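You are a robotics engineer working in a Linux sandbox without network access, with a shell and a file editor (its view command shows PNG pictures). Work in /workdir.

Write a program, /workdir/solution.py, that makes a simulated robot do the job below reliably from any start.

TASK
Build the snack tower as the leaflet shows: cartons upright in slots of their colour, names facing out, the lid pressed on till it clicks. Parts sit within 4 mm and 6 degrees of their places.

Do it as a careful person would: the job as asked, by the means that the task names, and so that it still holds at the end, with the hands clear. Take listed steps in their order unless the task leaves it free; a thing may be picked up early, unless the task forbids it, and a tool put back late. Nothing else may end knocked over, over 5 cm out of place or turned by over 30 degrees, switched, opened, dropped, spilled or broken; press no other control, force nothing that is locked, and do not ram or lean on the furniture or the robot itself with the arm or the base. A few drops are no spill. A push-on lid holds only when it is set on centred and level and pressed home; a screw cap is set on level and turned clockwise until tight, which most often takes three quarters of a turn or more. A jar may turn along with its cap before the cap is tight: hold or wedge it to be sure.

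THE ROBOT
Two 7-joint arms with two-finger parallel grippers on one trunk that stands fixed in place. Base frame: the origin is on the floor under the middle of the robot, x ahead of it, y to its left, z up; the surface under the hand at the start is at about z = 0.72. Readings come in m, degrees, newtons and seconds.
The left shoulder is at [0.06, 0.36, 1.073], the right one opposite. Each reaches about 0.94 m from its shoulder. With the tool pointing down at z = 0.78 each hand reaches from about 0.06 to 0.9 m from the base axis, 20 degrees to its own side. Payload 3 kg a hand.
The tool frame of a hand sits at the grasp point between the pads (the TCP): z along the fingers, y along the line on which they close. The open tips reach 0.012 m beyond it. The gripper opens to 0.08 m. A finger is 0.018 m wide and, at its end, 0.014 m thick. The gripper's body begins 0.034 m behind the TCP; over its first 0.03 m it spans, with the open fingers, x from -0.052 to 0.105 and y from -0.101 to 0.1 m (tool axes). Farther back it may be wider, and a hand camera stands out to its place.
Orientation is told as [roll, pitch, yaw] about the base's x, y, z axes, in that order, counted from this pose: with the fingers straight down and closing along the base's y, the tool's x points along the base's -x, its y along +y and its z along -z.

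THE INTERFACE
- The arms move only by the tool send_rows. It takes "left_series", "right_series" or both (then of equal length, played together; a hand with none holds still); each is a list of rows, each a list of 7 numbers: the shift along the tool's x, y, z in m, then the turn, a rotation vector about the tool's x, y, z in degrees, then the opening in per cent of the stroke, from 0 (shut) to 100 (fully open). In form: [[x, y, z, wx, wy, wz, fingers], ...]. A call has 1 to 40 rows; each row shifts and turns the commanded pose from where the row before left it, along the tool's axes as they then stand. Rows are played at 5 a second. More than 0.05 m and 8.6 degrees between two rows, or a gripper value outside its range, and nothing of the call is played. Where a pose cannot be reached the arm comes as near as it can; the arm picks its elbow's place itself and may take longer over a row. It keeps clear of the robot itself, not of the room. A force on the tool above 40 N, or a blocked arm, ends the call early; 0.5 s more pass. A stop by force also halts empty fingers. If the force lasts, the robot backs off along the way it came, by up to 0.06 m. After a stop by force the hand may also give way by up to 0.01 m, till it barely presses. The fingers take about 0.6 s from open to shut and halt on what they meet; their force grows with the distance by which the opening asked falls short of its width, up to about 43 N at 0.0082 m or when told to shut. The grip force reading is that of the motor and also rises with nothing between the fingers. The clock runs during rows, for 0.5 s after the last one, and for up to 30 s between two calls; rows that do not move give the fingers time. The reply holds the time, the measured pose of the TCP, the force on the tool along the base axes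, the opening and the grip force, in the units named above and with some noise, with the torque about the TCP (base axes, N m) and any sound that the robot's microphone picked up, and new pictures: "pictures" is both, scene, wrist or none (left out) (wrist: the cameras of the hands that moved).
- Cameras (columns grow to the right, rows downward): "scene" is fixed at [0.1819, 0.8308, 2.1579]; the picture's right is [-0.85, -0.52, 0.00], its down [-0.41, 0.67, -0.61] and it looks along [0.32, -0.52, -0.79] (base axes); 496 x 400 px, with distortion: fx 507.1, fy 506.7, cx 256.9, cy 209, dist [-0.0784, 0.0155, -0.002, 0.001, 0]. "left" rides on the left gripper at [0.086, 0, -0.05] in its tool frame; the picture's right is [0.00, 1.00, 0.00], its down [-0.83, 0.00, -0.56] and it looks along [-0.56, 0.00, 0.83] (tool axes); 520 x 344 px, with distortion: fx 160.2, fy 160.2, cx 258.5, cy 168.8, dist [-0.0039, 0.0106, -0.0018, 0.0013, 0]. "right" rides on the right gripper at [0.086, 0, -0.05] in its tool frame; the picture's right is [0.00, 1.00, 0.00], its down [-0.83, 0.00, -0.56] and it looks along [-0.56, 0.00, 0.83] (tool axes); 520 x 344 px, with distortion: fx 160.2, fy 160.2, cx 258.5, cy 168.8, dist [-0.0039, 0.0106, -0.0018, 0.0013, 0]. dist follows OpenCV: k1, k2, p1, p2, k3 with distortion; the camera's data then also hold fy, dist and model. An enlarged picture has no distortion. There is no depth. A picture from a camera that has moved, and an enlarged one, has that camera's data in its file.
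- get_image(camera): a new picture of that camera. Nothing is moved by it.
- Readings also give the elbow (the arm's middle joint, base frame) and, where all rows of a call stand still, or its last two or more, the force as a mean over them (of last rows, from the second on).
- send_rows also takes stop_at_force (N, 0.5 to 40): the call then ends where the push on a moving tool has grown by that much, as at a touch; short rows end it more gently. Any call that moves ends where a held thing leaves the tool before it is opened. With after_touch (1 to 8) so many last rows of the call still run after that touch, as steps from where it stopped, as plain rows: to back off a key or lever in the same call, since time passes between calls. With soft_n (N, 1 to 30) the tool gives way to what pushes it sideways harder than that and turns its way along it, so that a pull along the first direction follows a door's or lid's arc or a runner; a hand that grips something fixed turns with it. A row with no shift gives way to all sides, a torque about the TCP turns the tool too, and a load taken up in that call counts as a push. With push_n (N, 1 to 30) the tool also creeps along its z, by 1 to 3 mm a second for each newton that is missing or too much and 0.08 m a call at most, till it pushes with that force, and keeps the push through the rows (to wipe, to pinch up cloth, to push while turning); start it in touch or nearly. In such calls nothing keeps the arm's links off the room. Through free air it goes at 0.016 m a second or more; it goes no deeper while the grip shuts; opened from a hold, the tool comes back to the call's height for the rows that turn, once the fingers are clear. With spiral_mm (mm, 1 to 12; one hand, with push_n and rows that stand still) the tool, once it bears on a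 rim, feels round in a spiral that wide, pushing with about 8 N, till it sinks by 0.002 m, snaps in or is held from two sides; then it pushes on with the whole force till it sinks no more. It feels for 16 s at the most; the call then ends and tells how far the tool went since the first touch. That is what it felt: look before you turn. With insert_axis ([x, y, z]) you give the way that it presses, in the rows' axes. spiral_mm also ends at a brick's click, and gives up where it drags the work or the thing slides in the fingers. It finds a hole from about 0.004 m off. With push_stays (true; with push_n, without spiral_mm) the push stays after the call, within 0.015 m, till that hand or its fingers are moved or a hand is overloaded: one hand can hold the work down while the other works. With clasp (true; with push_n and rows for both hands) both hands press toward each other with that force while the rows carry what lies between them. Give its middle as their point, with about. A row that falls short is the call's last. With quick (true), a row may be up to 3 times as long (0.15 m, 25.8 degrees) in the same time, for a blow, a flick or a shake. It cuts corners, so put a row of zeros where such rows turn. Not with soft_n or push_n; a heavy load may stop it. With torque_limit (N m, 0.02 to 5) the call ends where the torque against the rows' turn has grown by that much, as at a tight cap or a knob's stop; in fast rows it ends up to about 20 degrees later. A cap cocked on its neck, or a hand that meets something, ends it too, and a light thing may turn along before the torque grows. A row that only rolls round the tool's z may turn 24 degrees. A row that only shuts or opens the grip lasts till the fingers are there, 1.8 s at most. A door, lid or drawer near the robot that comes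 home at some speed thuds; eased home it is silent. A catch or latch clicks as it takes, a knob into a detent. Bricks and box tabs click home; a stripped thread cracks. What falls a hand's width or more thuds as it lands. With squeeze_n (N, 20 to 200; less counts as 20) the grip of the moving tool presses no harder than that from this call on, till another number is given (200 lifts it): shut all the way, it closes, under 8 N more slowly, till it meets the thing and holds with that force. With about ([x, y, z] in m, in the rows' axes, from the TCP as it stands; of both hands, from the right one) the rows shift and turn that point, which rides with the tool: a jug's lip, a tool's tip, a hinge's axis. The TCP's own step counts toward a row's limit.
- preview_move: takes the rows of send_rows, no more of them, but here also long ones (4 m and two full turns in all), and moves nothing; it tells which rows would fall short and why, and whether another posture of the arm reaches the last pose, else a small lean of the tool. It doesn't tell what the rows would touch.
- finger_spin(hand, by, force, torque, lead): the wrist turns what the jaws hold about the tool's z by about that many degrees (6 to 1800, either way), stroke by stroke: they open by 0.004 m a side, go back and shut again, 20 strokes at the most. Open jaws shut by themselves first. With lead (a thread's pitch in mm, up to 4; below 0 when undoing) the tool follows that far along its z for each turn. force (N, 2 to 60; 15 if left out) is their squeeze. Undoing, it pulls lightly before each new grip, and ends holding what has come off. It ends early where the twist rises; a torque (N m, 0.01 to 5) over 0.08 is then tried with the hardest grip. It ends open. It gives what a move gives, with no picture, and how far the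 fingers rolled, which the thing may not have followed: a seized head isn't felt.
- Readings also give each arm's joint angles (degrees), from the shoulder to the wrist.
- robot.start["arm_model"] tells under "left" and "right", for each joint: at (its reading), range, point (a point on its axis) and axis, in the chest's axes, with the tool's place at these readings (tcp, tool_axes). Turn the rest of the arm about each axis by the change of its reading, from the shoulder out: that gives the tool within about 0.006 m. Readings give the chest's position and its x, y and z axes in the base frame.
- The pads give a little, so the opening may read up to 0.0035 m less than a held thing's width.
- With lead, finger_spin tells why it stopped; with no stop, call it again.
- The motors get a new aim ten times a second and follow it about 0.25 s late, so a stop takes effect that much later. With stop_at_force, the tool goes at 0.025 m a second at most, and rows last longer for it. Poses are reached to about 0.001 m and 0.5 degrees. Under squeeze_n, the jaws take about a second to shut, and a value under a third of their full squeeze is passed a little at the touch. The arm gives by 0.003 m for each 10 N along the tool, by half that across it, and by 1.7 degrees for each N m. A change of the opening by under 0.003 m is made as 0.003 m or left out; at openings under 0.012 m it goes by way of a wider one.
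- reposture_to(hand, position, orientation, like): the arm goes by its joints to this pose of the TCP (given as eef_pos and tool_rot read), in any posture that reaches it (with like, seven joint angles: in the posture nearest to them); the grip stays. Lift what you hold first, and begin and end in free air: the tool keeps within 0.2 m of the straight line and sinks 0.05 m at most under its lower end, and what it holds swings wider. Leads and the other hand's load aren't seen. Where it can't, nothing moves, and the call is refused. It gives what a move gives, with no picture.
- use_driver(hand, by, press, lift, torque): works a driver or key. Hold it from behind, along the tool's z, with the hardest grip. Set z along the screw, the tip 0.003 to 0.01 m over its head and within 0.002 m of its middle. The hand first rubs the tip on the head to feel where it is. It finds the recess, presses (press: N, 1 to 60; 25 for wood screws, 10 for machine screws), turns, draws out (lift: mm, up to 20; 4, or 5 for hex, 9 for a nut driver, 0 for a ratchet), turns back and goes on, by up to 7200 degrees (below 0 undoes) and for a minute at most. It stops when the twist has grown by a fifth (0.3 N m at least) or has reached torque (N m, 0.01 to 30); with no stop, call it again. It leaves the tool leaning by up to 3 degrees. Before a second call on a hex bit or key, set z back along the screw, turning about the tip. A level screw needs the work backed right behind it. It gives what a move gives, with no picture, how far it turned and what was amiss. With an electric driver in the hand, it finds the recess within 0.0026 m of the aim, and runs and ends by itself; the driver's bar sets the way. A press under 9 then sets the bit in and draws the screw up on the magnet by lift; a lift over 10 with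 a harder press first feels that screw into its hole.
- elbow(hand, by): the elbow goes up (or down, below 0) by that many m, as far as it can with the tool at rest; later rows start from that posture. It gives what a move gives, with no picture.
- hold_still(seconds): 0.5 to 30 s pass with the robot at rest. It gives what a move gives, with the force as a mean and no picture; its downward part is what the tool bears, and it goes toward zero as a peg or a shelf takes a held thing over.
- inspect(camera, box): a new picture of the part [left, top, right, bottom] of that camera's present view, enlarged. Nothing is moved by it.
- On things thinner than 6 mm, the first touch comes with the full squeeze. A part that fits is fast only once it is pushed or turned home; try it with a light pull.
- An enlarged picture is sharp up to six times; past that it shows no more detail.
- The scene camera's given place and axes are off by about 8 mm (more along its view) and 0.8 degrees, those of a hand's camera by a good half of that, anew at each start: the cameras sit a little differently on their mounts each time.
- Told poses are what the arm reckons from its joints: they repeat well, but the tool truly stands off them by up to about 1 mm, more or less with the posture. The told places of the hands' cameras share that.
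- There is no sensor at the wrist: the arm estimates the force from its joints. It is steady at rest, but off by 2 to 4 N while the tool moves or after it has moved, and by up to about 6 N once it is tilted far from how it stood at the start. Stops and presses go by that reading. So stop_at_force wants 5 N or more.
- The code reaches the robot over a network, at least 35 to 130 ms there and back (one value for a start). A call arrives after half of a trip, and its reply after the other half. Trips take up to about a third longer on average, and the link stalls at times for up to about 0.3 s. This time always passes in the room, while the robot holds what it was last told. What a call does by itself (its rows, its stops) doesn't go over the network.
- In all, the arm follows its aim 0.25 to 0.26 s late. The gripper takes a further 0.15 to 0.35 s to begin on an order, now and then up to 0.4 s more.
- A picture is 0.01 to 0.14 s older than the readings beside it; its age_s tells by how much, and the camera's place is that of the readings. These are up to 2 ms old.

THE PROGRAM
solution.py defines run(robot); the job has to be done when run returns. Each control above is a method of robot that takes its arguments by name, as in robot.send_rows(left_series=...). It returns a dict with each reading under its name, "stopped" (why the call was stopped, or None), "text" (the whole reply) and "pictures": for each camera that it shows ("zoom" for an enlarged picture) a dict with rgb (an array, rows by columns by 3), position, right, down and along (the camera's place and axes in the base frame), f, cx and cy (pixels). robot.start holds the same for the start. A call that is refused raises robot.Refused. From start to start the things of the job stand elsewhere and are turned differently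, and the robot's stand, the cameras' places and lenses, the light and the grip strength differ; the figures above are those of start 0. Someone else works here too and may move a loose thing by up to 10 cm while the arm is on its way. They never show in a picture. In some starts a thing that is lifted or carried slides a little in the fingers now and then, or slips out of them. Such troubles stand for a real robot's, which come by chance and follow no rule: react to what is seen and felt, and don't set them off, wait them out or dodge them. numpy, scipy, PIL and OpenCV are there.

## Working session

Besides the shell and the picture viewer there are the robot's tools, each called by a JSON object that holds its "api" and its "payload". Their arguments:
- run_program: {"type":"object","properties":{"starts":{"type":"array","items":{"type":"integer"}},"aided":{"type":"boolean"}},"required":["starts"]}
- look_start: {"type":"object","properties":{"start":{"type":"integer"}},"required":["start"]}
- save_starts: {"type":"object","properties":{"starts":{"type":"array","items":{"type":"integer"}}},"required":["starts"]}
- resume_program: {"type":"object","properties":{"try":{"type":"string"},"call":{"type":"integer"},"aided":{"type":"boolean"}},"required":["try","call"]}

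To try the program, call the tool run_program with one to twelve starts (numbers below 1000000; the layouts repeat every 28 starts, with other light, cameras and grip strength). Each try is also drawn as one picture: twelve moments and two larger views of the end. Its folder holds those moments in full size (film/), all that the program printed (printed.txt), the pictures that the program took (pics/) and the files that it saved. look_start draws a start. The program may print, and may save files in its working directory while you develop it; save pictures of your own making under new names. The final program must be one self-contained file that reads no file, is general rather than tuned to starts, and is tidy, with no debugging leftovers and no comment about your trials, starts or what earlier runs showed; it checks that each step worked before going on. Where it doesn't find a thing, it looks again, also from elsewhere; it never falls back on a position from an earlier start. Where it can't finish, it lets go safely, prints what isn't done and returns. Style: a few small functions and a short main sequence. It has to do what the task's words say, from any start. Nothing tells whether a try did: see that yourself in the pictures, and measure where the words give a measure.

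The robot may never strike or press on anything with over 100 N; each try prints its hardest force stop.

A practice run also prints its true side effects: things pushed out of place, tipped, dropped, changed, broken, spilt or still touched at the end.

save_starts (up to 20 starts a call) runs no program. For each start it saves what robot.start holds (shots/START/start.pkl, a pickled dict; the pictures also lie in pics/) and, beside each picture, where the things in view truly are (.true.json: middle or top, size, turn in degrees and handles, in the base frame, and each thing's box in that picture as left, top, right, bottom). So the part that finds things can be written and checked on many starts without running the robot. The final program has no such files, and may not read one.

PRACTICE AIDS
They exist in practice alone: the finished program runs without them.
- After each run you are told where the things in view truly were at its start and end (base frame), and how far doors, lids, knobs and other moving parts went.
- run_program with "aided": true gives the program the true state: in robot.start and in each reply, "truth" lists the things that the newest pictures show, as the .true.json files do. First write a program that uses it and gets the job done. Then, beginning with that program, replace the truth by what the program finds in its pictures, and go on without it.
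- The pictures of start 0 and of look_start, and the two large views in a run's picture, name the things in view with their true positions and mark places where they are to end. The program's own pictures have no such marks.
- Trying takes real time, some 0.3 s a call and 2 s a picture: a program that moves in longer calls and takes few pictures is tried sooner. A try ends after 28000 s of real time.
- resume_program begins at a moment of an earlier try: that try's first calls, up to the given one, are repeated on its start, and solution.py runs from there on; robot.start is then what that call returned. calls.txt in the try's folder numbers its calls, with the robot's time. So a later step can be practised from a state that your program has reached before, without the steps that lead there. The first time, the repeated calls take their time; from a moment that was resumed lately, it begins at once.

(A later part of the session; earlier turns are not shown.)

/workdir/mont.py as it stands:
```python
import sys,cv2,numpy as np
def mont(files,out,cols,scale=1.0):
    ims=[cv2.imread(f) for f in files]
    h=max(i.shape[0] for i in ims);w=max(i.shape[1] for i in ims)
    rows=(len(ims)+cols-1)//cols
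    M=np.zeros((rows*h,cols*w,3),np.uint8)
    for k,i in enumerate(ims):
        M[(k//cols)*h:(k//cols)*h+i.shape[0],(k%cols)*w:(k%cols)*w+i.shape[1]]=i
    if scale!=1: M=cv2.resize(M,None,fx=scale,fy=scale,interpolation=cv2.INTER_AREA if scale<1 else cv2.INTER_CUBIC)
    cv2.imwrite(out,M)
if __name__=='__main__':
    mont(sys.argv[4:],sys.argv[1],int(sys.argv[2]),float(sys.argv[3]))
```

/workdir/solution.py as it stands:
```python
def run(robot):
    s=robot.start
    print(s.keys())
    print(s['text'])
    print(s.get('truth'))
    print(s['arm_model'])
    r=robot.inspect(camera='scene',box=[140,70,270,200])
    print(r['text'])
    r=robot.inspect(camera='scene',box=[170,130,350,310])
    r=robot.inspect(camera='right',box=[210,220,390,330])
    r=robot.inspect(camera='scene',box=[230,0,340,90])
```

View /workdir/v/a.png

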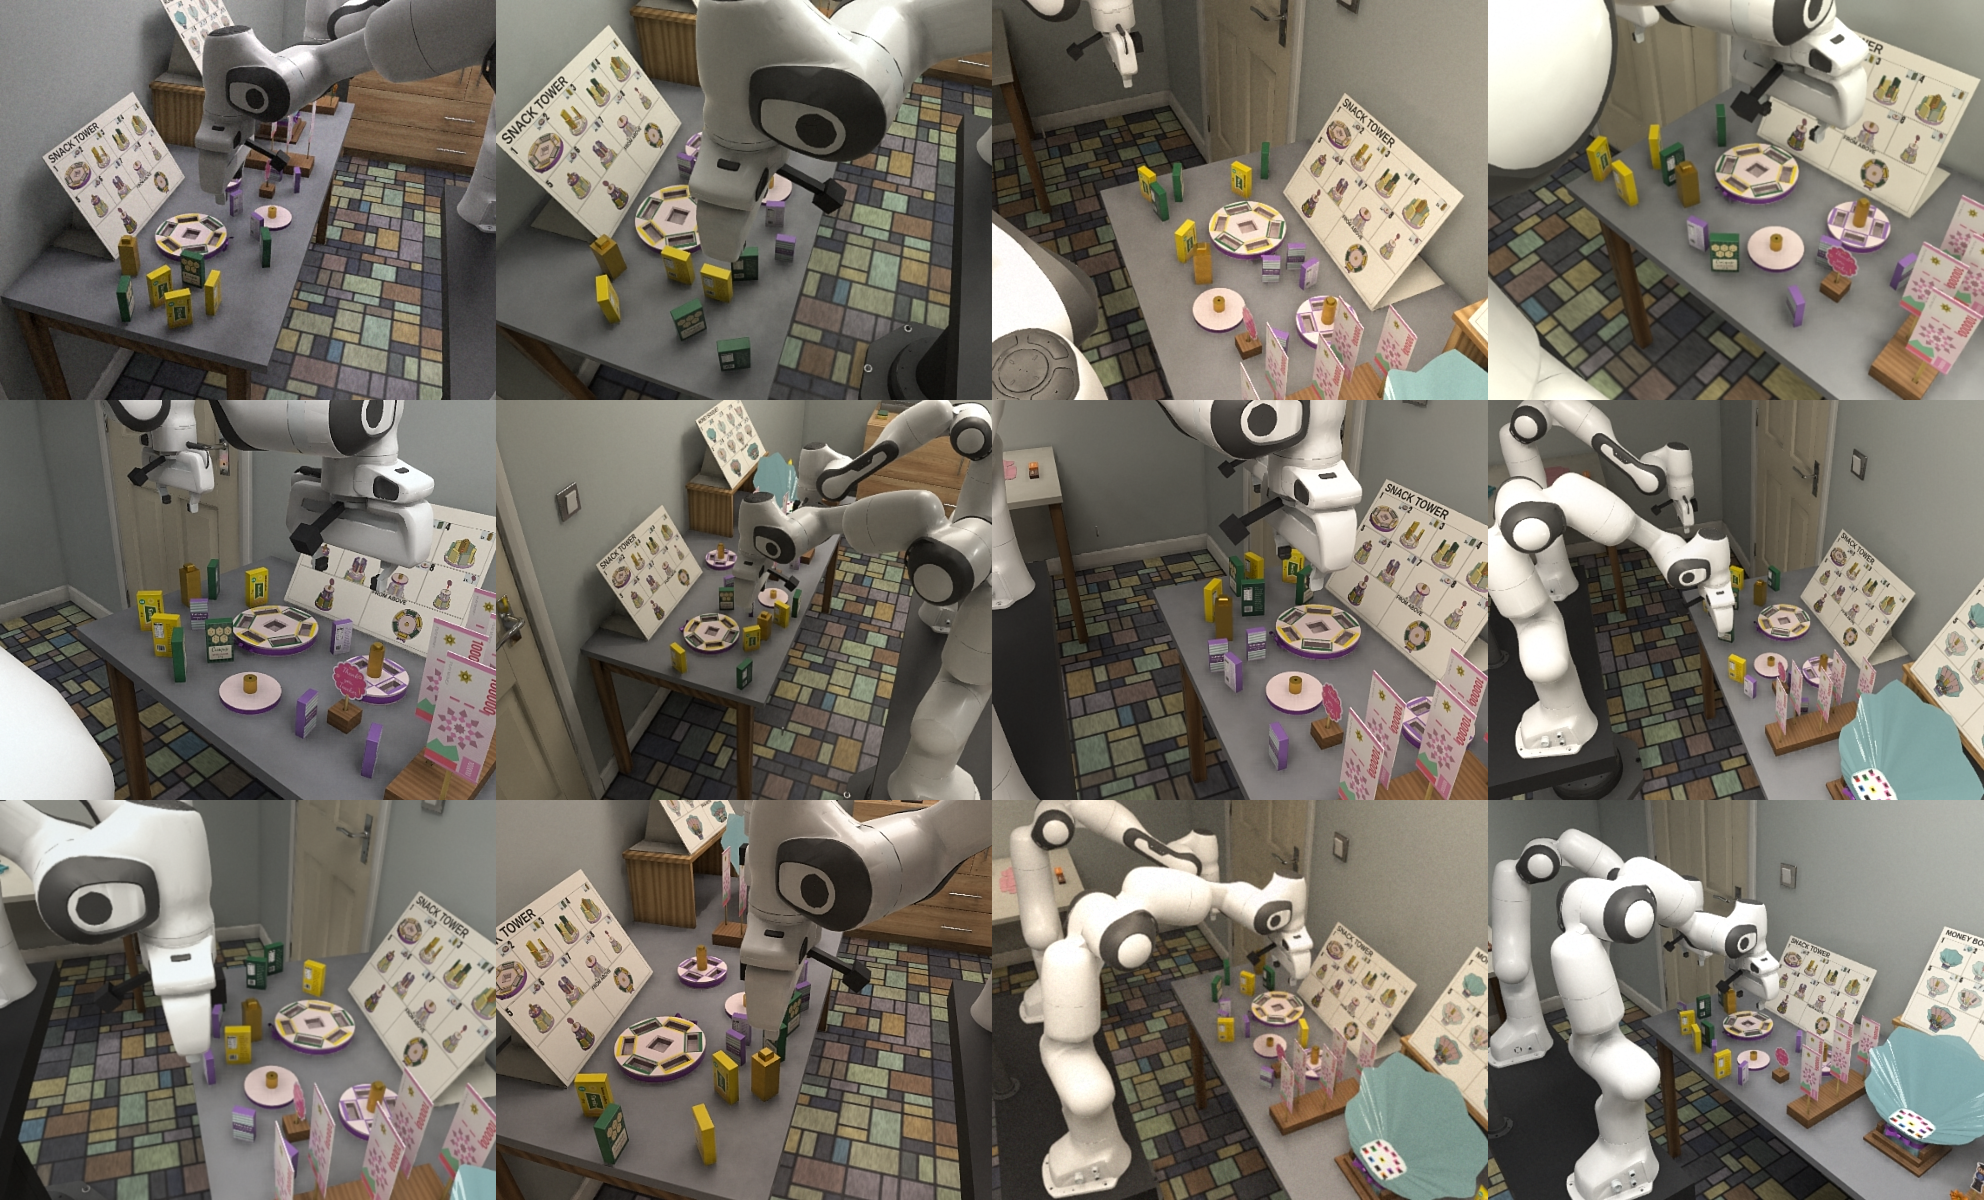

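```bash
cd /workdir; cat > lay.py <<'E'
import json,pickle,os
import numpy as np,cv2
def truth(s):
    T={}
    for c in ['scene','left','right']:
        for t in json.load(open(f'/workdir/shots/{s}/pics/000_{c}.true.json'))['things']:
            T[(t['name'],tuple(t['centre']))]=t
    return list(T.values())
if __name__=='__main__':
  tiles=[]
  col={'yellow':(0,220,255),'green':(0,140,0),'purple':(200,60,160),'gold':(0,120,180),'pink':(150,100,255),'banknote':(0,0,255)}
  for s in sorted(int(d) for d in os.listdir('shots')):
    st=pickle.load(open(f'shots/{s}/start.pkl','rb'))
    T=truth(s)
    print(s,len(T),st['left_eef_pos'],st['right_eef_pos'],st['left_tool_rot'],st['right_tool_rot'],st['chest position'])
    print('   ',[(t['name'][:9],t['centre'],t['yaw']) for t in T if 'carton' not in t['name']])
    im=np.full((330,480,3),255,np.uint8)
    P=lambda x,y:(int((0.45-y)*420),int((1.1-x)*420))
    for t in T:
        x,y,z=t['centre'];a=np.radians(t['yaw']);w,d,_=t['size']
        c=col.get(t['name'].split()[0],(100,100,100))
        if 'round' in t['name']:
            cv2.circle(im,P(x,y),int(w/2*420),c,1); cv2.line(im,P(x,y),P(x+w/2*np.cos(a),y+w/2*np.sin(a)),c,1)
        else:
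            pts=[P(x+i*w/2*np.cos(a)-j*d/2*np.sin(a),y+i*w/2*np.sin(a)+j*d/2*np.cos(a)) for i,j in[(1,1),(1,-1),(-1,-1),(-1,1)]]
            cv2.fillPoly(im,[np.array(pts)],c)
    for sy in(.36,-.36): cv2.circle(im,P(.06,sy),int(.84*420),(200,200,200),1)
    cv2.putText(im,str(s),(5,20),0,.7,(0,0,0),2);cv2.rectangle(im,(0,0),(479,329),(0,0,0),1)
    tiles.append(im)
  while len(tiles)%4: tiles.append(tiles[0]*0)
  cv2.imwrite('v/a.png',np.vstack([np.hstack(tiles[i:i+4]) for i in range(0,len(tiles),4)]))
E
python3 lay.py
```

```text
0 16 [0.5391, 0.242, 1.0191] [0.5773, -0.2629, 0.9988] [0.0, 0.0, 0.0] [0.0, 0.0, 0.0] [0.0003, -0.0004, 1.0729]
    [('large rou', [0.796, -0.07, 0.731], -90.0), ('gold squa', [0.624, -0.012, 0.771], 75.0), ('small rou', [0.835, -0.293, 0.762], -76.0), ('pink than', [0.676, -0.345, 0.78], -90.0), ('round lid', [0.684, -0.234, 0.738], -94.0), ('banknote ', [0.652, -0.5, 0.849], -90.0)]
1 16 [0.6309, 0.1768, 1.0416] [0.575, -0.3987, 1.0191] [0.0, 0.0, 0.1] [0.0, 0.0, 0.1] [0.0001, 0.0, 1.0732]
    [('large rou', [0.796, -0.02, 0.731], -90.0), ('gold squa', [0.897, 0.137, 0.771], 105.0), ('small rou', [0.827, -0.316, 0.762], -85.0), ('pink than', [0.676, -0.295, 0.78], -90.0), ('round lid', [0.629, -0.177, 0.738], -89.0), ('banknote ', [0.652, -0.45, 0.849], -90.0)]
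2 16 [0.5251, 0.2679, 1.0519] [0.6103, -0.2381, 0.9813] [0.0, 0.0, 0.0] [0.0, 0.0, 0.0] [0.0, 0.0, 1.0731]
    [('large rou', [0.746, 0.08, 0.731], -90.0), ('gold squa', [0.828, 0.235, 0.771], -19.0), ('small rou', [0.77, -0.149, 0.762], -10.0), ('pink than', [0.626, -0.195, 0.78], -90.0), ('round lid', [0.597, -0.077, 0.738], -90.0), ('banknote ', [0.602, -0.35, 0.849], -90.0)]
3 16 [0.5649, 0.1776, 1.0534] [0.3304, -0.6809, 0.98] [0.0, 0.0, 0.0] [0.0, 0.0, -0.1] [0.0, -0.0, 1.0731]
    [('large rou', [0.755, -0.103, 0.731], -3.0), ('gold squa', [0.609, -0.19, 0.771], -107.0), ('small rou', [0.79, -0.41, 0.762], 165.0), ('pink than', [0.626, -0.395, 0.78], -90.0), ('round lid', [0.607, -0.288, 0.738], -90.0), ('banknote ', [0.542, -0.595, 0.849], -90.0)]
4 16 [0.6236, 0.2487, 1.0116] [0.5426, -0.2382, 1.0609] [0.0, 0.1, 0.0] [0.1, 0.0, -0.2] [-0.0, 0.0002, 1.0729]
    [('large rou', [0.708, -0.036, 0.731], -92.0), ('gold squa', [0.561, 0.019, 0.771], 69.0), ('small rou', [0.728, -0.294, 0.762], -70.0), ('pink than', [0.576, -0.346, 0.78], -90.0), ('round lid', [0.578, -0.205, 0.738], -91.0), ('banknote ', [0.552, -0.5, 0.849], -90.0)]
5 16 [0.635, 0.1983, 0.9799] [0.5525, -0.289, 0.991] [0.0, 0.0, 0.0] [0.0, 0.0, 0.0] [-0.0, 0.0, 1.0729]
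    [('large rou', [0.696, -0.02, 0.731], -90.0), ('gold squa', [0.667, 0.22, 0.771], 81.0), ('small rou', [0.699, -0.27, 0.762], -101.0), ('pink than', [0.576, -0.296, 0.78], -90.0), ('round lid', [0.519, -0.135, 0.738], 2.0), ('banknote ', [0.552, -0.45, 0.849], -90.0)]
6 16 [0.5621, 0.1563, 1.0596] [0.5592, -0.3557, 0.9937] [0.0, 0.0, 0.0] [0.1, 0.0, 0.0] [-0.0, -0.0002, 1.073]
    [('large rou', [0.776, -0.003, 0.731], 90.0), ('gold squa', [0.604, -0.062, 0.771], -96.0), ('small rou', [0.909, -0.419, 0.762], -165.0), ('pink than', [0.676, -0.395, 0.78], -90.0), ('round lid', [0.639, -0.265, 0.738], -102.0), ('banknote ', [0.652, -0.55, 0.849], -90.0)]
7 16 [0.6729, 0.1544, 0.9724] [0.5233, -0.3059, 1.0428] [0.0, -0.1, 0.0] [0.0, 0.0, 0.0] [0.0002, 0.0001, 1.073]
    [('large rou', [0.696, -0.07, 0.731], -90.0), ('gold squa', [0.514, -0.001, 0.771], -21.0), ('small rou', [0.76, -0.4, 0.762], 95.0), ('pink than', [0.576, -0.345, 0.78], -90.0), ('round lid', [0.574, -0.226, 0.738], -91.0), ('banknote ', [0.552, -0.5, 0.849], -90.0)]
8 16 [0.539, 0.2258, 1.0034] [0.5073, -0.2988, 0.9653] [0.0, 0.0, 0.0] [0.0, 0.0, 0.0] [0.0001, -0.0001, 1.0729]
    [('large rou', [0.798, -0.102, 0.731], -92.0), ('gold squa', [0.768, 0.043, 0.771], -136.0), ('small rou', [0.826, -0.373, 0.762], -90.0), ('pink than', [0.676, -0.395, 0.78], -90.0), ('round lid', [0.686, -0.286, 0.738], -99.0), ('banknote ', [0.652, -0.55, 0.849], -90.0)]
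9 16 [0.5423, 0.2774, 0.9761] [0.5113, -0.2445, 0.9841] [0.0, 0.1, 0.0] [0.0, 0.1, 0.0] [0.0, -0.0001, 1.0729]
    [('large rou', [0.796, 0.03, 0.731], -90.0), ('gold squa', [0.658, 0.037, 0.771], 4.0), ('small rou', [0.824, -0.242, 0.762], -8.0), ('pink than', [0.676, -0.245, 0.78], -90.0), ('round lid', [0.661, -0.13, 0.738], -83.0), ('banknote ', [0.652, -0.4, 0.849], -90.0)]
10 16 [0.4781, 0.0801, 0.9937] [0.6088, -0.3445, 0.9874] [0.0, 0.0, 0.1] [0.0, 0.0, -0.1] [-0.0, -0.0001, 1.0729]
    [('large rou', [0.752, -0.079, 0.731], -9.0), ('gold squa', [0.52, -0.018, 0.771], 146.0), ('small rou', [0.773, -0.368, 0.762], -16.0), ('pink than', [0.626, -0.395, 0.78], -90.0), ('round lid', [0.622, -0.263, 0.738], -89.0), ('banknote ', [0.602, -0.55, 0.849], -90.0)]
11 16 [0.6126, 0.3196, 1.0117] [0.6451, -0.2049, 1.07] [0.0, -0.1, 0.0] [0.0, 0.0, 0.0] [-0.0, 0.0, 1.0731]
    [('large rou', [0.746, 0.03, 0.731], -90.0), ('gold squa', [0.8, 0.281, 0.771], -95.0), ('small rou', [0.736, -0.265, 0.762], -176.0), ('pink than', [0.626, -0.245, 0.78], -90.0), ('round lid', [0.649, -0.128, 0.738], -89.0), ('banknote ', [0.602, -0.4, 0.849], -90.0)]
12 16 [0.6092, 0.1538, 0.9905] [0.5275, -0.2551, 1.0243] [0.1, -0.2, 0.4] [0.0, 0.1, 0.0] [0.0001, 0.0, 1.0732]
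    [('large rou', [0.732, 0.009, 0.731], -84.0), ('gold squa', [0.763, 0.15, 0.771], -9.0), ('small rou', [0.782, -0.328, 0.762], 102.0), ('pink than', [0.626, -0.296, 0.78], -90.0), ('round lid', [0.62, -0.168, 0.738], -83.0), ('banknote ', [0.602, -0.45, 0.849], -90.0)]
13 16 [0.5253, 0.2603, 0.9844] [0.4997, -0.2716, 1.0278] [0.0, 0.0, 0.2] [0.0, 0.0, 0.1] [0.0001, -0.0, 1.073]
    [('large rou', [0.737, -0.011, 0.731], -89.0), ('gold squa', [0.734, 0.177, 0.771], 158.0), ('small rou', [0.804, -0.326, 0.762], -89.0), ('pink than', [0.626, -0.295, 0.78], -90.0), ('round lid', [0.556, -0.141, 0.738], -93.0), ('banknote ', [0.602, -0.45, 0.849], -90.0)]
```

View /workdir/v/a.png

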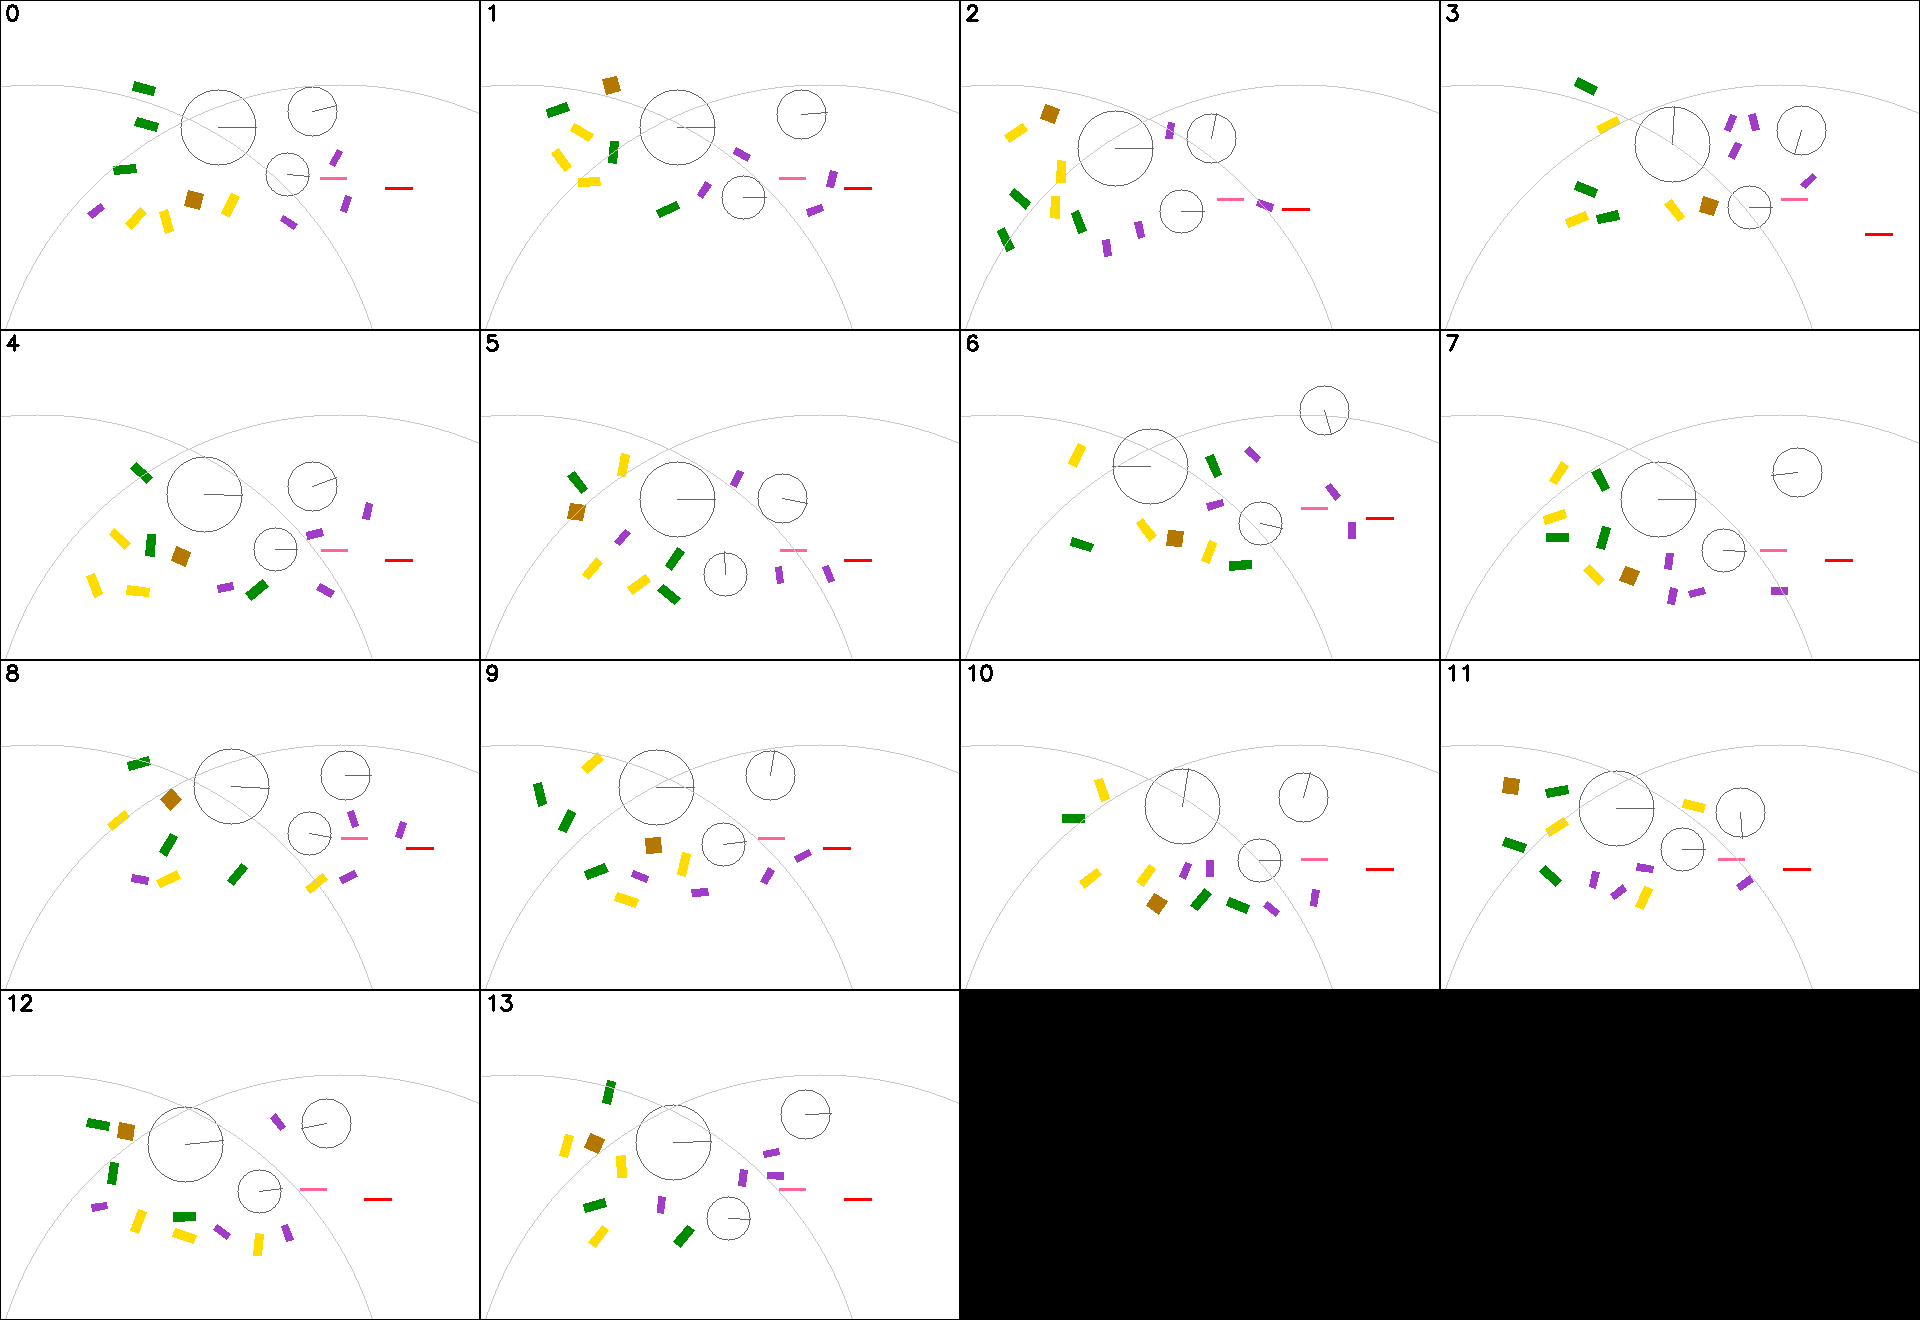

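```bash
cd /workdir; cat > base.py <<'E'
import numpy as np, cv2
from scipy.spatial.transform import Rotation as Rot
R0=np.diag([-1.,1,-1])
def rpy(r,p,y): return Rot.from_euler('xyz',[r,p,y],degrees=True).as_matrix()@R0
class B:
    def __init__(s,robot):
        s.r=robot; s.last=robot.start; s.grip={h:robot.start[h+'_finger_gap']/0.0008 for h in('left','right')}
    def pose(s,h):
        return np.array(s.last[h+'_eef_pos']),rpy(*s.last[h+'_tool_rot'])
    def rows(s,h,p,R,step=0.04,ang=8,grip=None):
        p0,Ra=s.pose(h)
        if grip is not None: s.grip[h]=grip
        rv=Rot.from_matrix(Ra.T@R).as_rotvec()
        n=int(max(1,np.ceil(np.linalg.norm(p-p0)/step),np.ceil(np.degrees(np.linalg.norm(rv))/ang)))
        out=[]
        for i in range(n):
            Ri=Ra@Rot.from_rotvec(rv*i/n).as_matrix()
            out.append([*map(float,Ri.T@(p-p0)/n),*map(float,np.degrees(rv/n)),float(min(100,s.grip[h]))])
        return out
    def go(s,h,p,R,step=0.04,ang=8,grip=None,**k):
        p=np.array(p,float)
        rows=s.rows(h,p,R,step,ang,grip)
        for i in range(0,len(rows),40):
            s.last=s.r.send_rows(**{h+'_series':rows[i:i+40]},**k)
            if s.last['stopped']: break
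        q,Q=s.pose(h)
        print(h,'t',s.last['clock'],'err',np.round((q-p)*1000,1),round(np.degrees(Rot.from_matrix(Q.T@R).magnitude()),2),s.last['stopped'],s.last[h+'_joint angles'],s.last[h+'_ft_force'],s.last[h+'_finger_gap'],s.last[h+'_grasp_force'])
        return s.last
    def proj(s,h,X):
        p,R=s.pose(h)
        c=R.T@(np.array(X)-p)-[0.086,0,-0.05]
        v=np.array([[0,1,0],[-.828,0,-.561],[-.561,0,.828]])@c
        k=s.r.start['pictures'][h]
        return np.array([k['cx']+k['f']*v[0]/v[2],k['cy']+k['f']*v[1]/v[2]])
    def zoom(s,h,X,z):
        u,v=s.proj(h,X);w=260/z;hh=172/z
        u=np.clip(u,w,520-w);v=np.clip(v,hh,344-hh)
        return s.r.inspect(camera=h,box=[int(u-w),int(v-hh),int(u+w),int(v+hh)])
E
cat base.py > solution.py; cat >> solution.py <<'E'
def run(robot):
    b=B(robot)
    print({k:(v if k!='rgb' else v.shape) for k,v in robot.start['pictures']['left'].items()})
    b.go('right',[0.80,-0.07,1.05],rpy(0,-15,0),pictures='wrist')
    print(b.last['text'])
    for X in [(0.98,0.04,0.90),(0.98,-0.07,0.90),(0.98,-0.18,0.90),(0.96,0.04,0.83),(0.96,-0.07,0.83),(0.96,-0.18,0.83),(0.92,0.02,0.76),(0.92,-0.16,0.76)]:
        r=b.zoom('right',X,5)
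    print(r['text'],{k:(v if k!='rgb' else v.shape) for k,v in r['pictures']['zoom'].items()})
    b.go('right',[0.81,-0.07,0.88],rpy(0,0,0),pictures='wrist')
    r=b.zoom('right',(0.796,-0.07,0.74),2)
    b.go('right',[0.83,-0.293,0.88],rpy(0,0,0),pictures='wrist')
    r=b.zoom('right',(0.835,-0.293,0.76),2.5)
    r=b.zoom('right',(0.684,-0.234,0.74),2.)
    r=b.zoom('right',(0.676,-0.345,0.78),2.)
E
```

```text
(no output)
```

{"api": "run_program", "payload": {"starts": [0]}}

```text
start 0: the program ran to its end; ended at 7 s after 15 calls; force stops 0; side effects: none; picture: runs/003_start0/film.png
truly, at the start (base frame, m): large round tier middle [0.796, -0.07, 0.731], turned -90.0 degrees; yellow wafer carton middle [0.611, -0.099, 0.764], turned -27.0 degrees; green cracker carton middle [0.803, 0.101, 0.764], turned 75.0 degrees; yellow wafer carton middle [0.573, 0.053, 0.764], turned 17.0 degrees; green cracker carton middle [0.697, 0.152, 0.764], turned -85.0 degrees; yellow wafer carton middle [0.58, 0.126, 0.764], turned 138.0 degrees; green cracker carton middle [0.889, 0.108, 0.764], turned 76.0 degrees; gold square column middle [0.624, -0.012, 0.771], turned 75.0 degrees; small round tier middle [0.835, -0.293, 0.762], turned -76.0 degrees; purple sweet carton middle [0.598, 0.221, 0.755], turned 129.0 degrees; purple sweet carton middle [0.614, -0.374, 0.755], turned -19.0 degrees; purple sweet carton middle [0.57, -0.237, 0.755], turned -124.0 degrees; purple sweet carton middle [0.724, -0.35, 0.755], turned 150.0 degrees; pink thank-you topper middle [0.676, -0.345, 0.78], turned -90.0 degrees; round lid with gold knob middle [0.684, -0.234, 0.738], turned -94.0 degrees; banknote on a skewer middle [0.652, -0.5, 0.849],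 turned -90.0 degrees
truly, at the end (base frame, m): large round tier middle [0.796, -0.07, 0.731], turned -90.0 degrees; yellow wafer carton middle [0.611, -0.099, 0.764], turned -27.0 degrees; green cracker carton middle [0.803, 0.101, 0.764], turned 75.0 degrees; yellow wafer carton middle [0.573, 0.053, 0.764], turned 17.0 degrees; green cracker carton middle [0.697, 0.152, 0.764], turned -85.0 degrees; yellow wafer carton middle [0.58, 0.126, 0.764], turned 138.0 degrees; green cracker carton middle [0.889, 0.108, 0.764], turned 76.0 degrees; gold square column middle [0.624, -0.012, 0.771], turned 75.0 degrees; small round tier middle [0.835, -0.293, 0.762], turned -76.0 degrees; purple sweet carton middle [0.598, 0.221, 0.755], turned 129.0 degrees; purple sweet carton middle [0.614, -0.374, 0.755], turned -19.0 degrees; purple sweet carton middle [0.57, -0.237, 0.755], turned -124.0 degrees; purple sweet carton middle [0.724, -0.35, 0.755], turned 150.0 degrees; pink thank-you topper middle [0.676, -0.345, 0.78], turned -90.0 degrees; round lid with gold knob middle [0.684, -0.234, 0.738], turned -94.0 degrees; banknote on a skewer middle [0.772, -0.5, 0.849], turned -90.0 degrees
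{'position': array([0.4544, 0.2417, 1.0707]), 'right': array([ 5.e-04,  1.e+00, -3.e-04]), 'down': array([ 8.278e-01, -2.000e-04,  5.609e-01]), 'along': array([ 5.609e-01, -5.000e-04, -8.279e-01]), 'f': 160.2, 'cx': 258.5, 'cy': 168.8, 'fy': 160.2, 'dist': array([-0.0039,  0.0106, -0.0018,  0.0013,  0.    ]), 'model': 'radial', 'age_s': 0.106, 'rgb': (344, 520, 3)}
right t 2.2 err [ 0.1 -0.6  0.4] 0.42 None [18.8, 41.0, 5.9, 65.1, -11.3, 60.9, 27.2] [-0.9, -1.0, 1.0] 0.08 0.1
clock: 2.2
left_eef_pos: [0.5389, 0.2414, 1.0191]
left_tool_rot: [0.0, 0.0, 0.0]
left_ft_force: [0.1, 0.6, -0.3]
left_ft_torque: [-0.07, -0.07, 0.03]
left_finger_gap: 0.08
left_grasp_force: 0.1
left_joint angles: [7.9, -5.6, 5.9, 133.3, 0.7, 52.4, 13.3]
left_elbow: [0.109, 0.3451, 1.3959]
right_eef_pos: [0.8001, -0.0706, 1.0504]
right_tool_rot: [-0.3, -14.7, 0.0]
right_ft_force: [-0.9, -1.0, 1.0]
right_ft_torque: [0.16, -0.18, 0.17]
right_finger_gap: 0.08
right_grasp_force: 0.1
right_joint angles: [18.8, 41.0, 5.9, 65.1, -11.3, 60.9, 27.2]
right_elbow: [0.3121, -0.2651, 1.2571]
right joints allow a turn about the tool's z of: [100.0, -250.0]
chest position: [0.0001, -0.0006, 1.0729]
chest axes: [[1.0, 0.0, 0.0002], [0.0, 1.0, 0.0002], [-0.0002, -0.0002, 1.0]]
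4.99 times; it has an f, cx and cy of its own {'position': array([ 0.7033, -0.0707,  1.0763]), 'right': array([ 0.0014,  1.    , -0.0054]), 'down': array([0.6561, 0.0031, 0.7546]), 'along': array([ 0.7546, -0.0046, -0.6561]), 'f': 799.6, 'cx': 452.7, 'cy': 383.8, 'age_s': 0.101, 'rgb': (347, 520, 3)}
right t 4.5 err [ 0.5  1.8 -0.4] 0.36 None [18.5, 68.5, 7.1, 37.7, -6.8, 73.7, 23.0] [2.0, 0.9, -1.1] 0.08 0.1
right t 7.2 err [ 0.5 -0.5  0. ] 0.25 None [1.5, 55.1, 5.7, 61.8, -5.3, 63.4, 7.0] [0.3, 0.6, 0.1] 0.08 0.1
```

```bash
cd /workdir; ls runs/003_start0/pics/*.png; P=runs/003_start0/pics; python3 - <<'E'
import glob,cv2,numpy as np
from mont import mont
f=sorted(glob.glob('runs/003_start0/pics/*.png'))[3:]
mont(f[:9],'v/a.png',3);M=cv2.imread('v/a.png');cv2.imwrite('v/a.png',M[::-1,::-1])
mont(f[9:],'v/b.png',3)
E
```

```text
runs/003_start0/pics/000_left.png
runs/003_start0/pics/000_right.png
runs/003_start0/pics/000_scene.png
runs/003_start0/pics/001_right.png
runs/003_start0/pics/002_zoom.png
runs/003_start0/pics/003_zoom.png
runs/003_start0/pics/004_zoom.png
runs/003_start0/pics/005_zoom.png
runs/003_start0/pics/006_zoom.png
runs/003_start0/pics/007_zoom.png
runs/003_start0/pics/008_zoom.png
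runs/003_start0/pics/009_zoom.png
runs/003_start0/pics/010_right.png
runs/003_start0/pics/011_zoom.png
runs/003_start0/pics/012_right.png
runs/003_start0/pics/014_zoom.png
runs/003_start0/pics/015_zoom.png
runs/003_start0/pics/016_zoom.png
```

View /workdir/v/a.png

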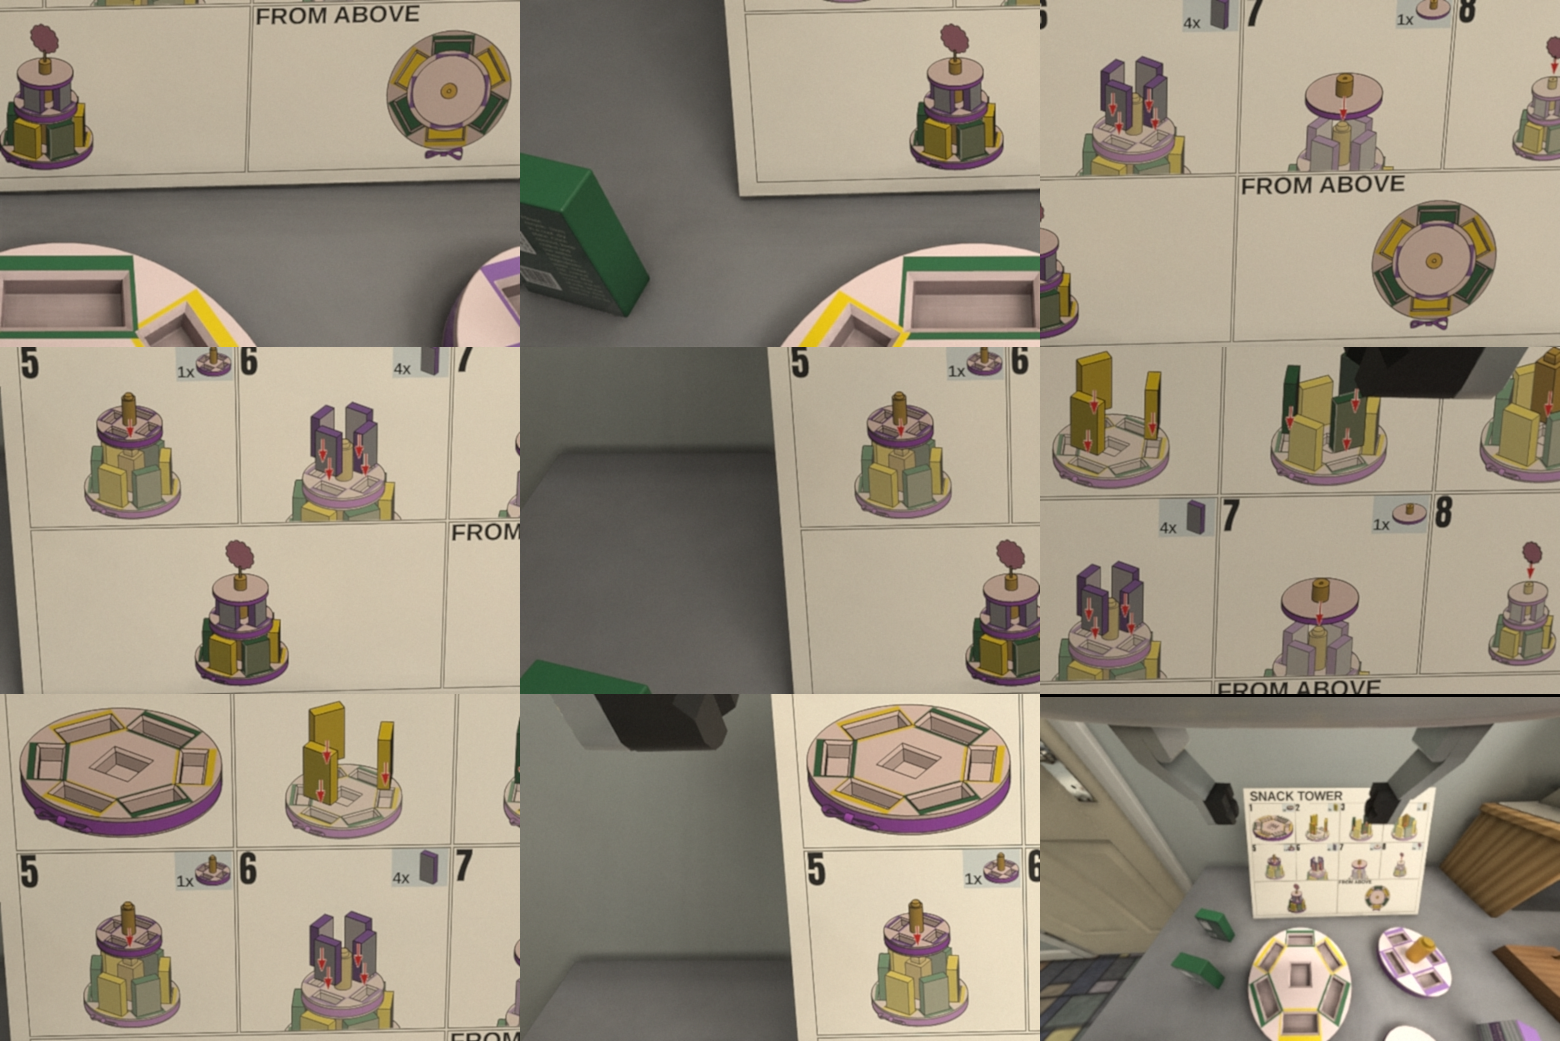

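View /workdir/v/b.png

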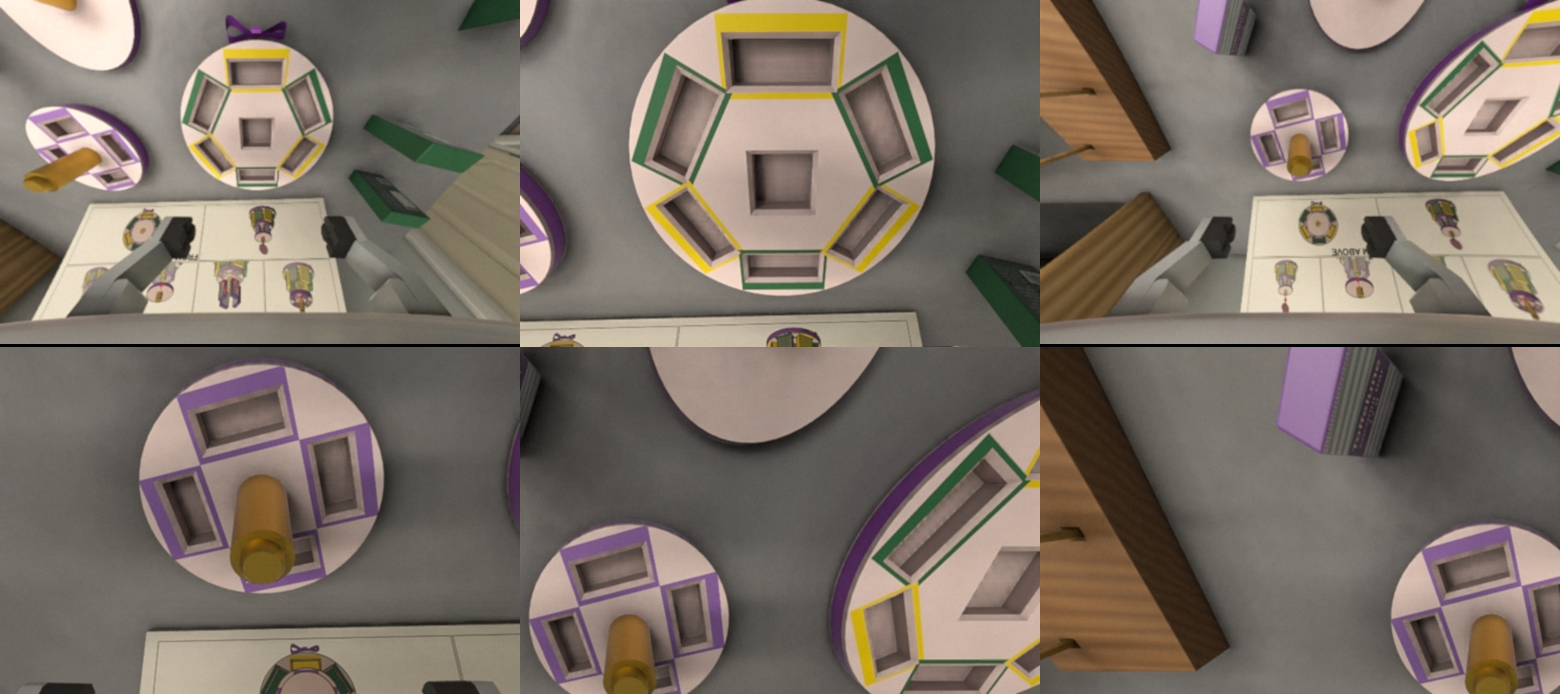

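```bash
cd /workdir; cat base.py > solution.py; cat >> solution.py <<'E'
def run(robot):
    b=B(robot)
    b.go('right',[0.66,-0.234,0.90],rpy(0,0,0))
    b.go('right',[0.74,-0.234,0.86],rpy(0,0,0))
    r=b.zoom('right',(0.684,-0.234,0.75),4.)
    b.go('right',[0.70,-0.3,0.92],rpy(0,0,0))
    b.go('right',[0.62,-0.345,0.87],rpy(0,0,0))
    r=b.zoom('right',(0.676,-0.345,0.79),3.)
    r=b.zoom('right',(0.614,-0.374,0.76),2.5)
    b.go('right',[0.52,-0.2,0.92],rpy(0,0,0))
    b.go('right',[0.50,-0.1,0.86],rpy(0,-20,0))
    r=b.zoom('right',(0.611,-0.099,0.765),4)
    r=b.zoom('right',(0.624,-0.012,0.775),3)
    r=b.zoom('right',(0.57,-0.237,0.755),2.5)
    r=b.zoom('right',(0.573,0.053,0.765),2.)
    b.go('right',[0.55,-0.33,0.98],rpy(0,0,0))
    b.go('left',[0.58,0.16,0.87],rpy(0,-20,0))
    r=b.zoom('left',(0.697,0.152,0.765),4)
    r=b.zoom('left',(0.803,0.101,0.765),5)
    r=b.zoom('left',(0.58,0.126,0.765),2.5)
    r=b.zoom('left',(0.598,0.221,0.755),2.5)
    b.go('left',[0.58,0.16,0.92],rpy(0,0,0))
    b.go('left',[0.70,-0.012,0.90],rpy(0,0,0))
    r=b.zoom('left',(0.624,-0.012,0.81),3)
E
```

```text
(no output)
```

{"api": "run_program", "payload": {"starts": [0]}}

```text
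start 0: the program ran to its end; ended at 17 s after 22 calls; force stops 0; side effects: none; picture: runs/004_start0/film.png
truly, at the start (base frame, m): large round tier middle [0.796, -0.07, 0.731], turned -90.0 degrees; yellow wafer carton middle [0.611, -0.099, 0.764], turned -27.0 degrees; green cracker carton middle [0.803, 0.101, 0.764], turned 75.0 degrees; yellow wafer carton middle [0.573, 0.053, 0.764], turned 17.0 degrees; green cracker carton middle [0.697, 0.152, 0.764], turned -85.0 degrees; yellow wafer carton middle [0.58, 0.126, 0.764], turned 138.0 degrees; green cracker carton middle [0.889, 0.108, 0.764], turned 76.0 degrees; gold square column middle [0.624, -0.012, 0.771], turned 75.0 degrees; small round tier middle [0.835, -0.293, 0.762], turned -76.0 degrees; purple sweet carton middle [0.598, 0.221, 0.755], turned 129.0 degrees; purple sweet carton middle [0.614, -0.374, 0.755], turned -19.0 degrees; purple sweet carton middle [0.57, -0.237, 0.755], turned -124.0 degrees; purple sweet carton middle [0.724, -0.35, 0.755], turned 150.0 degrees; pink thank-you topper middle [0.676, -0.345, 0.78], turned -90.0 degrees; round lid with gold knob middle [0.684, -0.234, 0.738], turned -94.0 degrees; banknote on a skewer middle [0.652, -0.5, 0.849], turned -90.0 degrees
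truly, at the end (base frame, m): large round tier middle [0.796, -0.07, 0.731], turned -90.0 degrees; yellow wafer carton middle [0.611, -0.099, 0.764], turned -27.0 degrees; green cracker carton middle [0.803, 0.101, 0.764], turned 75.0 degrees; yellow wafer carton middle [0.573, 0.053, 0.764], turned 17.0 degrees; green cracker carton middle [0.697, 0.152, 0.764], turned -85.0 degrees; yellow wafer carton middle [0.58, 0.126, 0.764], turned 138.0 degrees; green cracker carton middle [0.889, 0.108, 0.764], turned 76.0 degrees; gold square column middle [0.624, -0.012, 0.771], turned 75.0 degrees; small round tier middle [0.835, -0.293, 0.762], turned -76.0 degrees; purple sweet carton middle [0.598, 0.221, 0.755], turned 129.0 degrees; purple sweet carton middle [0.614, -0.374, 0.755], turned -19.0 degrees; purple sweet carton middle [0.57, -0.237, 0.755], turned -124.0 degrees; purple sweet carton middle [0.724, -0.35, 0.755], turned 150.0 degrees; pink thank-you topper middle [0.676, -0.345, 0.78], turned -90.0 degrees; round lid with gold knob middle [0.684, -0.234, 0.738], turned -94.0 degrees; banknote on a skewer middle [0.652, -0.5, 0.849], turned -90.0 degrees
right t 1.4 err [-0.1 -0.2  0.3] 0.1 None [7.4, 23.6, 4.7, 113.0, -2.7, 43.6, 13.6] [0.6, 1.2, 1.5] 0.08 0.1
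right t 2.5 err [ 0.8 -0.4 -0.3] 0.22 None [7.2, 39.7, 3.8, 92.6, -3.3, 48.0, 12.3] [-0.3, 0.0, 1.0] 0.08 0.0
right t 3.8 err [-1.5  0.8  0. ] 0.3 None [2.3, 25.8, 3.4, 106.2, -2.0, 47.7, 6.7] [1.2, 0.5, -1.4] 0.08 0.0
right t 5.7 err [ 1.1 -0.4  0.3] 0.22 None [-0.9, 19.6, 2.4, 125.1, -1.5, 35.1, 2.6] [0.9, -0.5, 2.8] 0.08 0.0
right t 7.4 err [0.1 0.7 0.4] 0.22 None [10.0, 3.6, 9.2, 139.2, -1.0, 37.4, 20.2] [0.0, -1.2, -0.1] 0.08 0.1
right t 9.3 err [-0.8 -1.6 -0.2] 0.32 None [34.7, 13.4, -8.1, 142.5, -47.0, 9.4, 72.6] [-0.1, 1.8, -0.4] 0.08 0.0
right t 12.3 err [-0.1  2.3  0.8] 0.35 None [8.6, -2.8, -4.7, 136.3, -0.5, 46.2, 4.4] [-0.1, 0.4, 0.4] 0.08 0.1
left t 13.9 err [0.2 0.  0.6] 0.34 None [20.0, 17.0, -1.8, 135.9, -34.3, 10.2, 51.5] [-0.2, 2.5, 1.0] 0.08 0.1
left t 15.4 err [-0.2  0.3 -0.2] 0.3 None [6.4, 13.8, 14.7, 125.4, -5.3, 41.1, 24.5] [-0.4, 0.6, 0.0] 0.08 0.1
left t 17.3 err [-0.1 -0.1 -0.6] 0.14 None [20.6, 45.9, 13.3, 76.5, -11.3, 58.9, 35.8] [1.1, 0.1, 1.4] 0.08 0.1
```

```bash
cd /workdir; cat > last.py <<'E'
import glob,cv2,numpy as np,sys
from mont import mont
# usage: last.py cols scale [first last] [run]
d=sys.argv[5] if len(sys.argv)>5 else sorted(glob.glob('runs/*'))[-1]
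f=sorted(glob.glob(d+'/pics/*.png'))[3:]
if len(sys.argv)>3: f=f[int(sys.argv[3]):int(sys.argv[4])]
print(d,[x.split('/')[-1][:-4] for x in f])
mont(f,'v/a.png',int(sys.argv[1]),float(sys.argv[2]))
E
python3 last.py 3 1
```

```text
runs/004_start0 ['003_zoom', '007_zoom', '008_zoom', '011_zoom', '012_zoom', '013_zoom', '014_zoom', '018_zoom', '019_zoom', '020_zoom', '021_zoom', '025_zoom']
```

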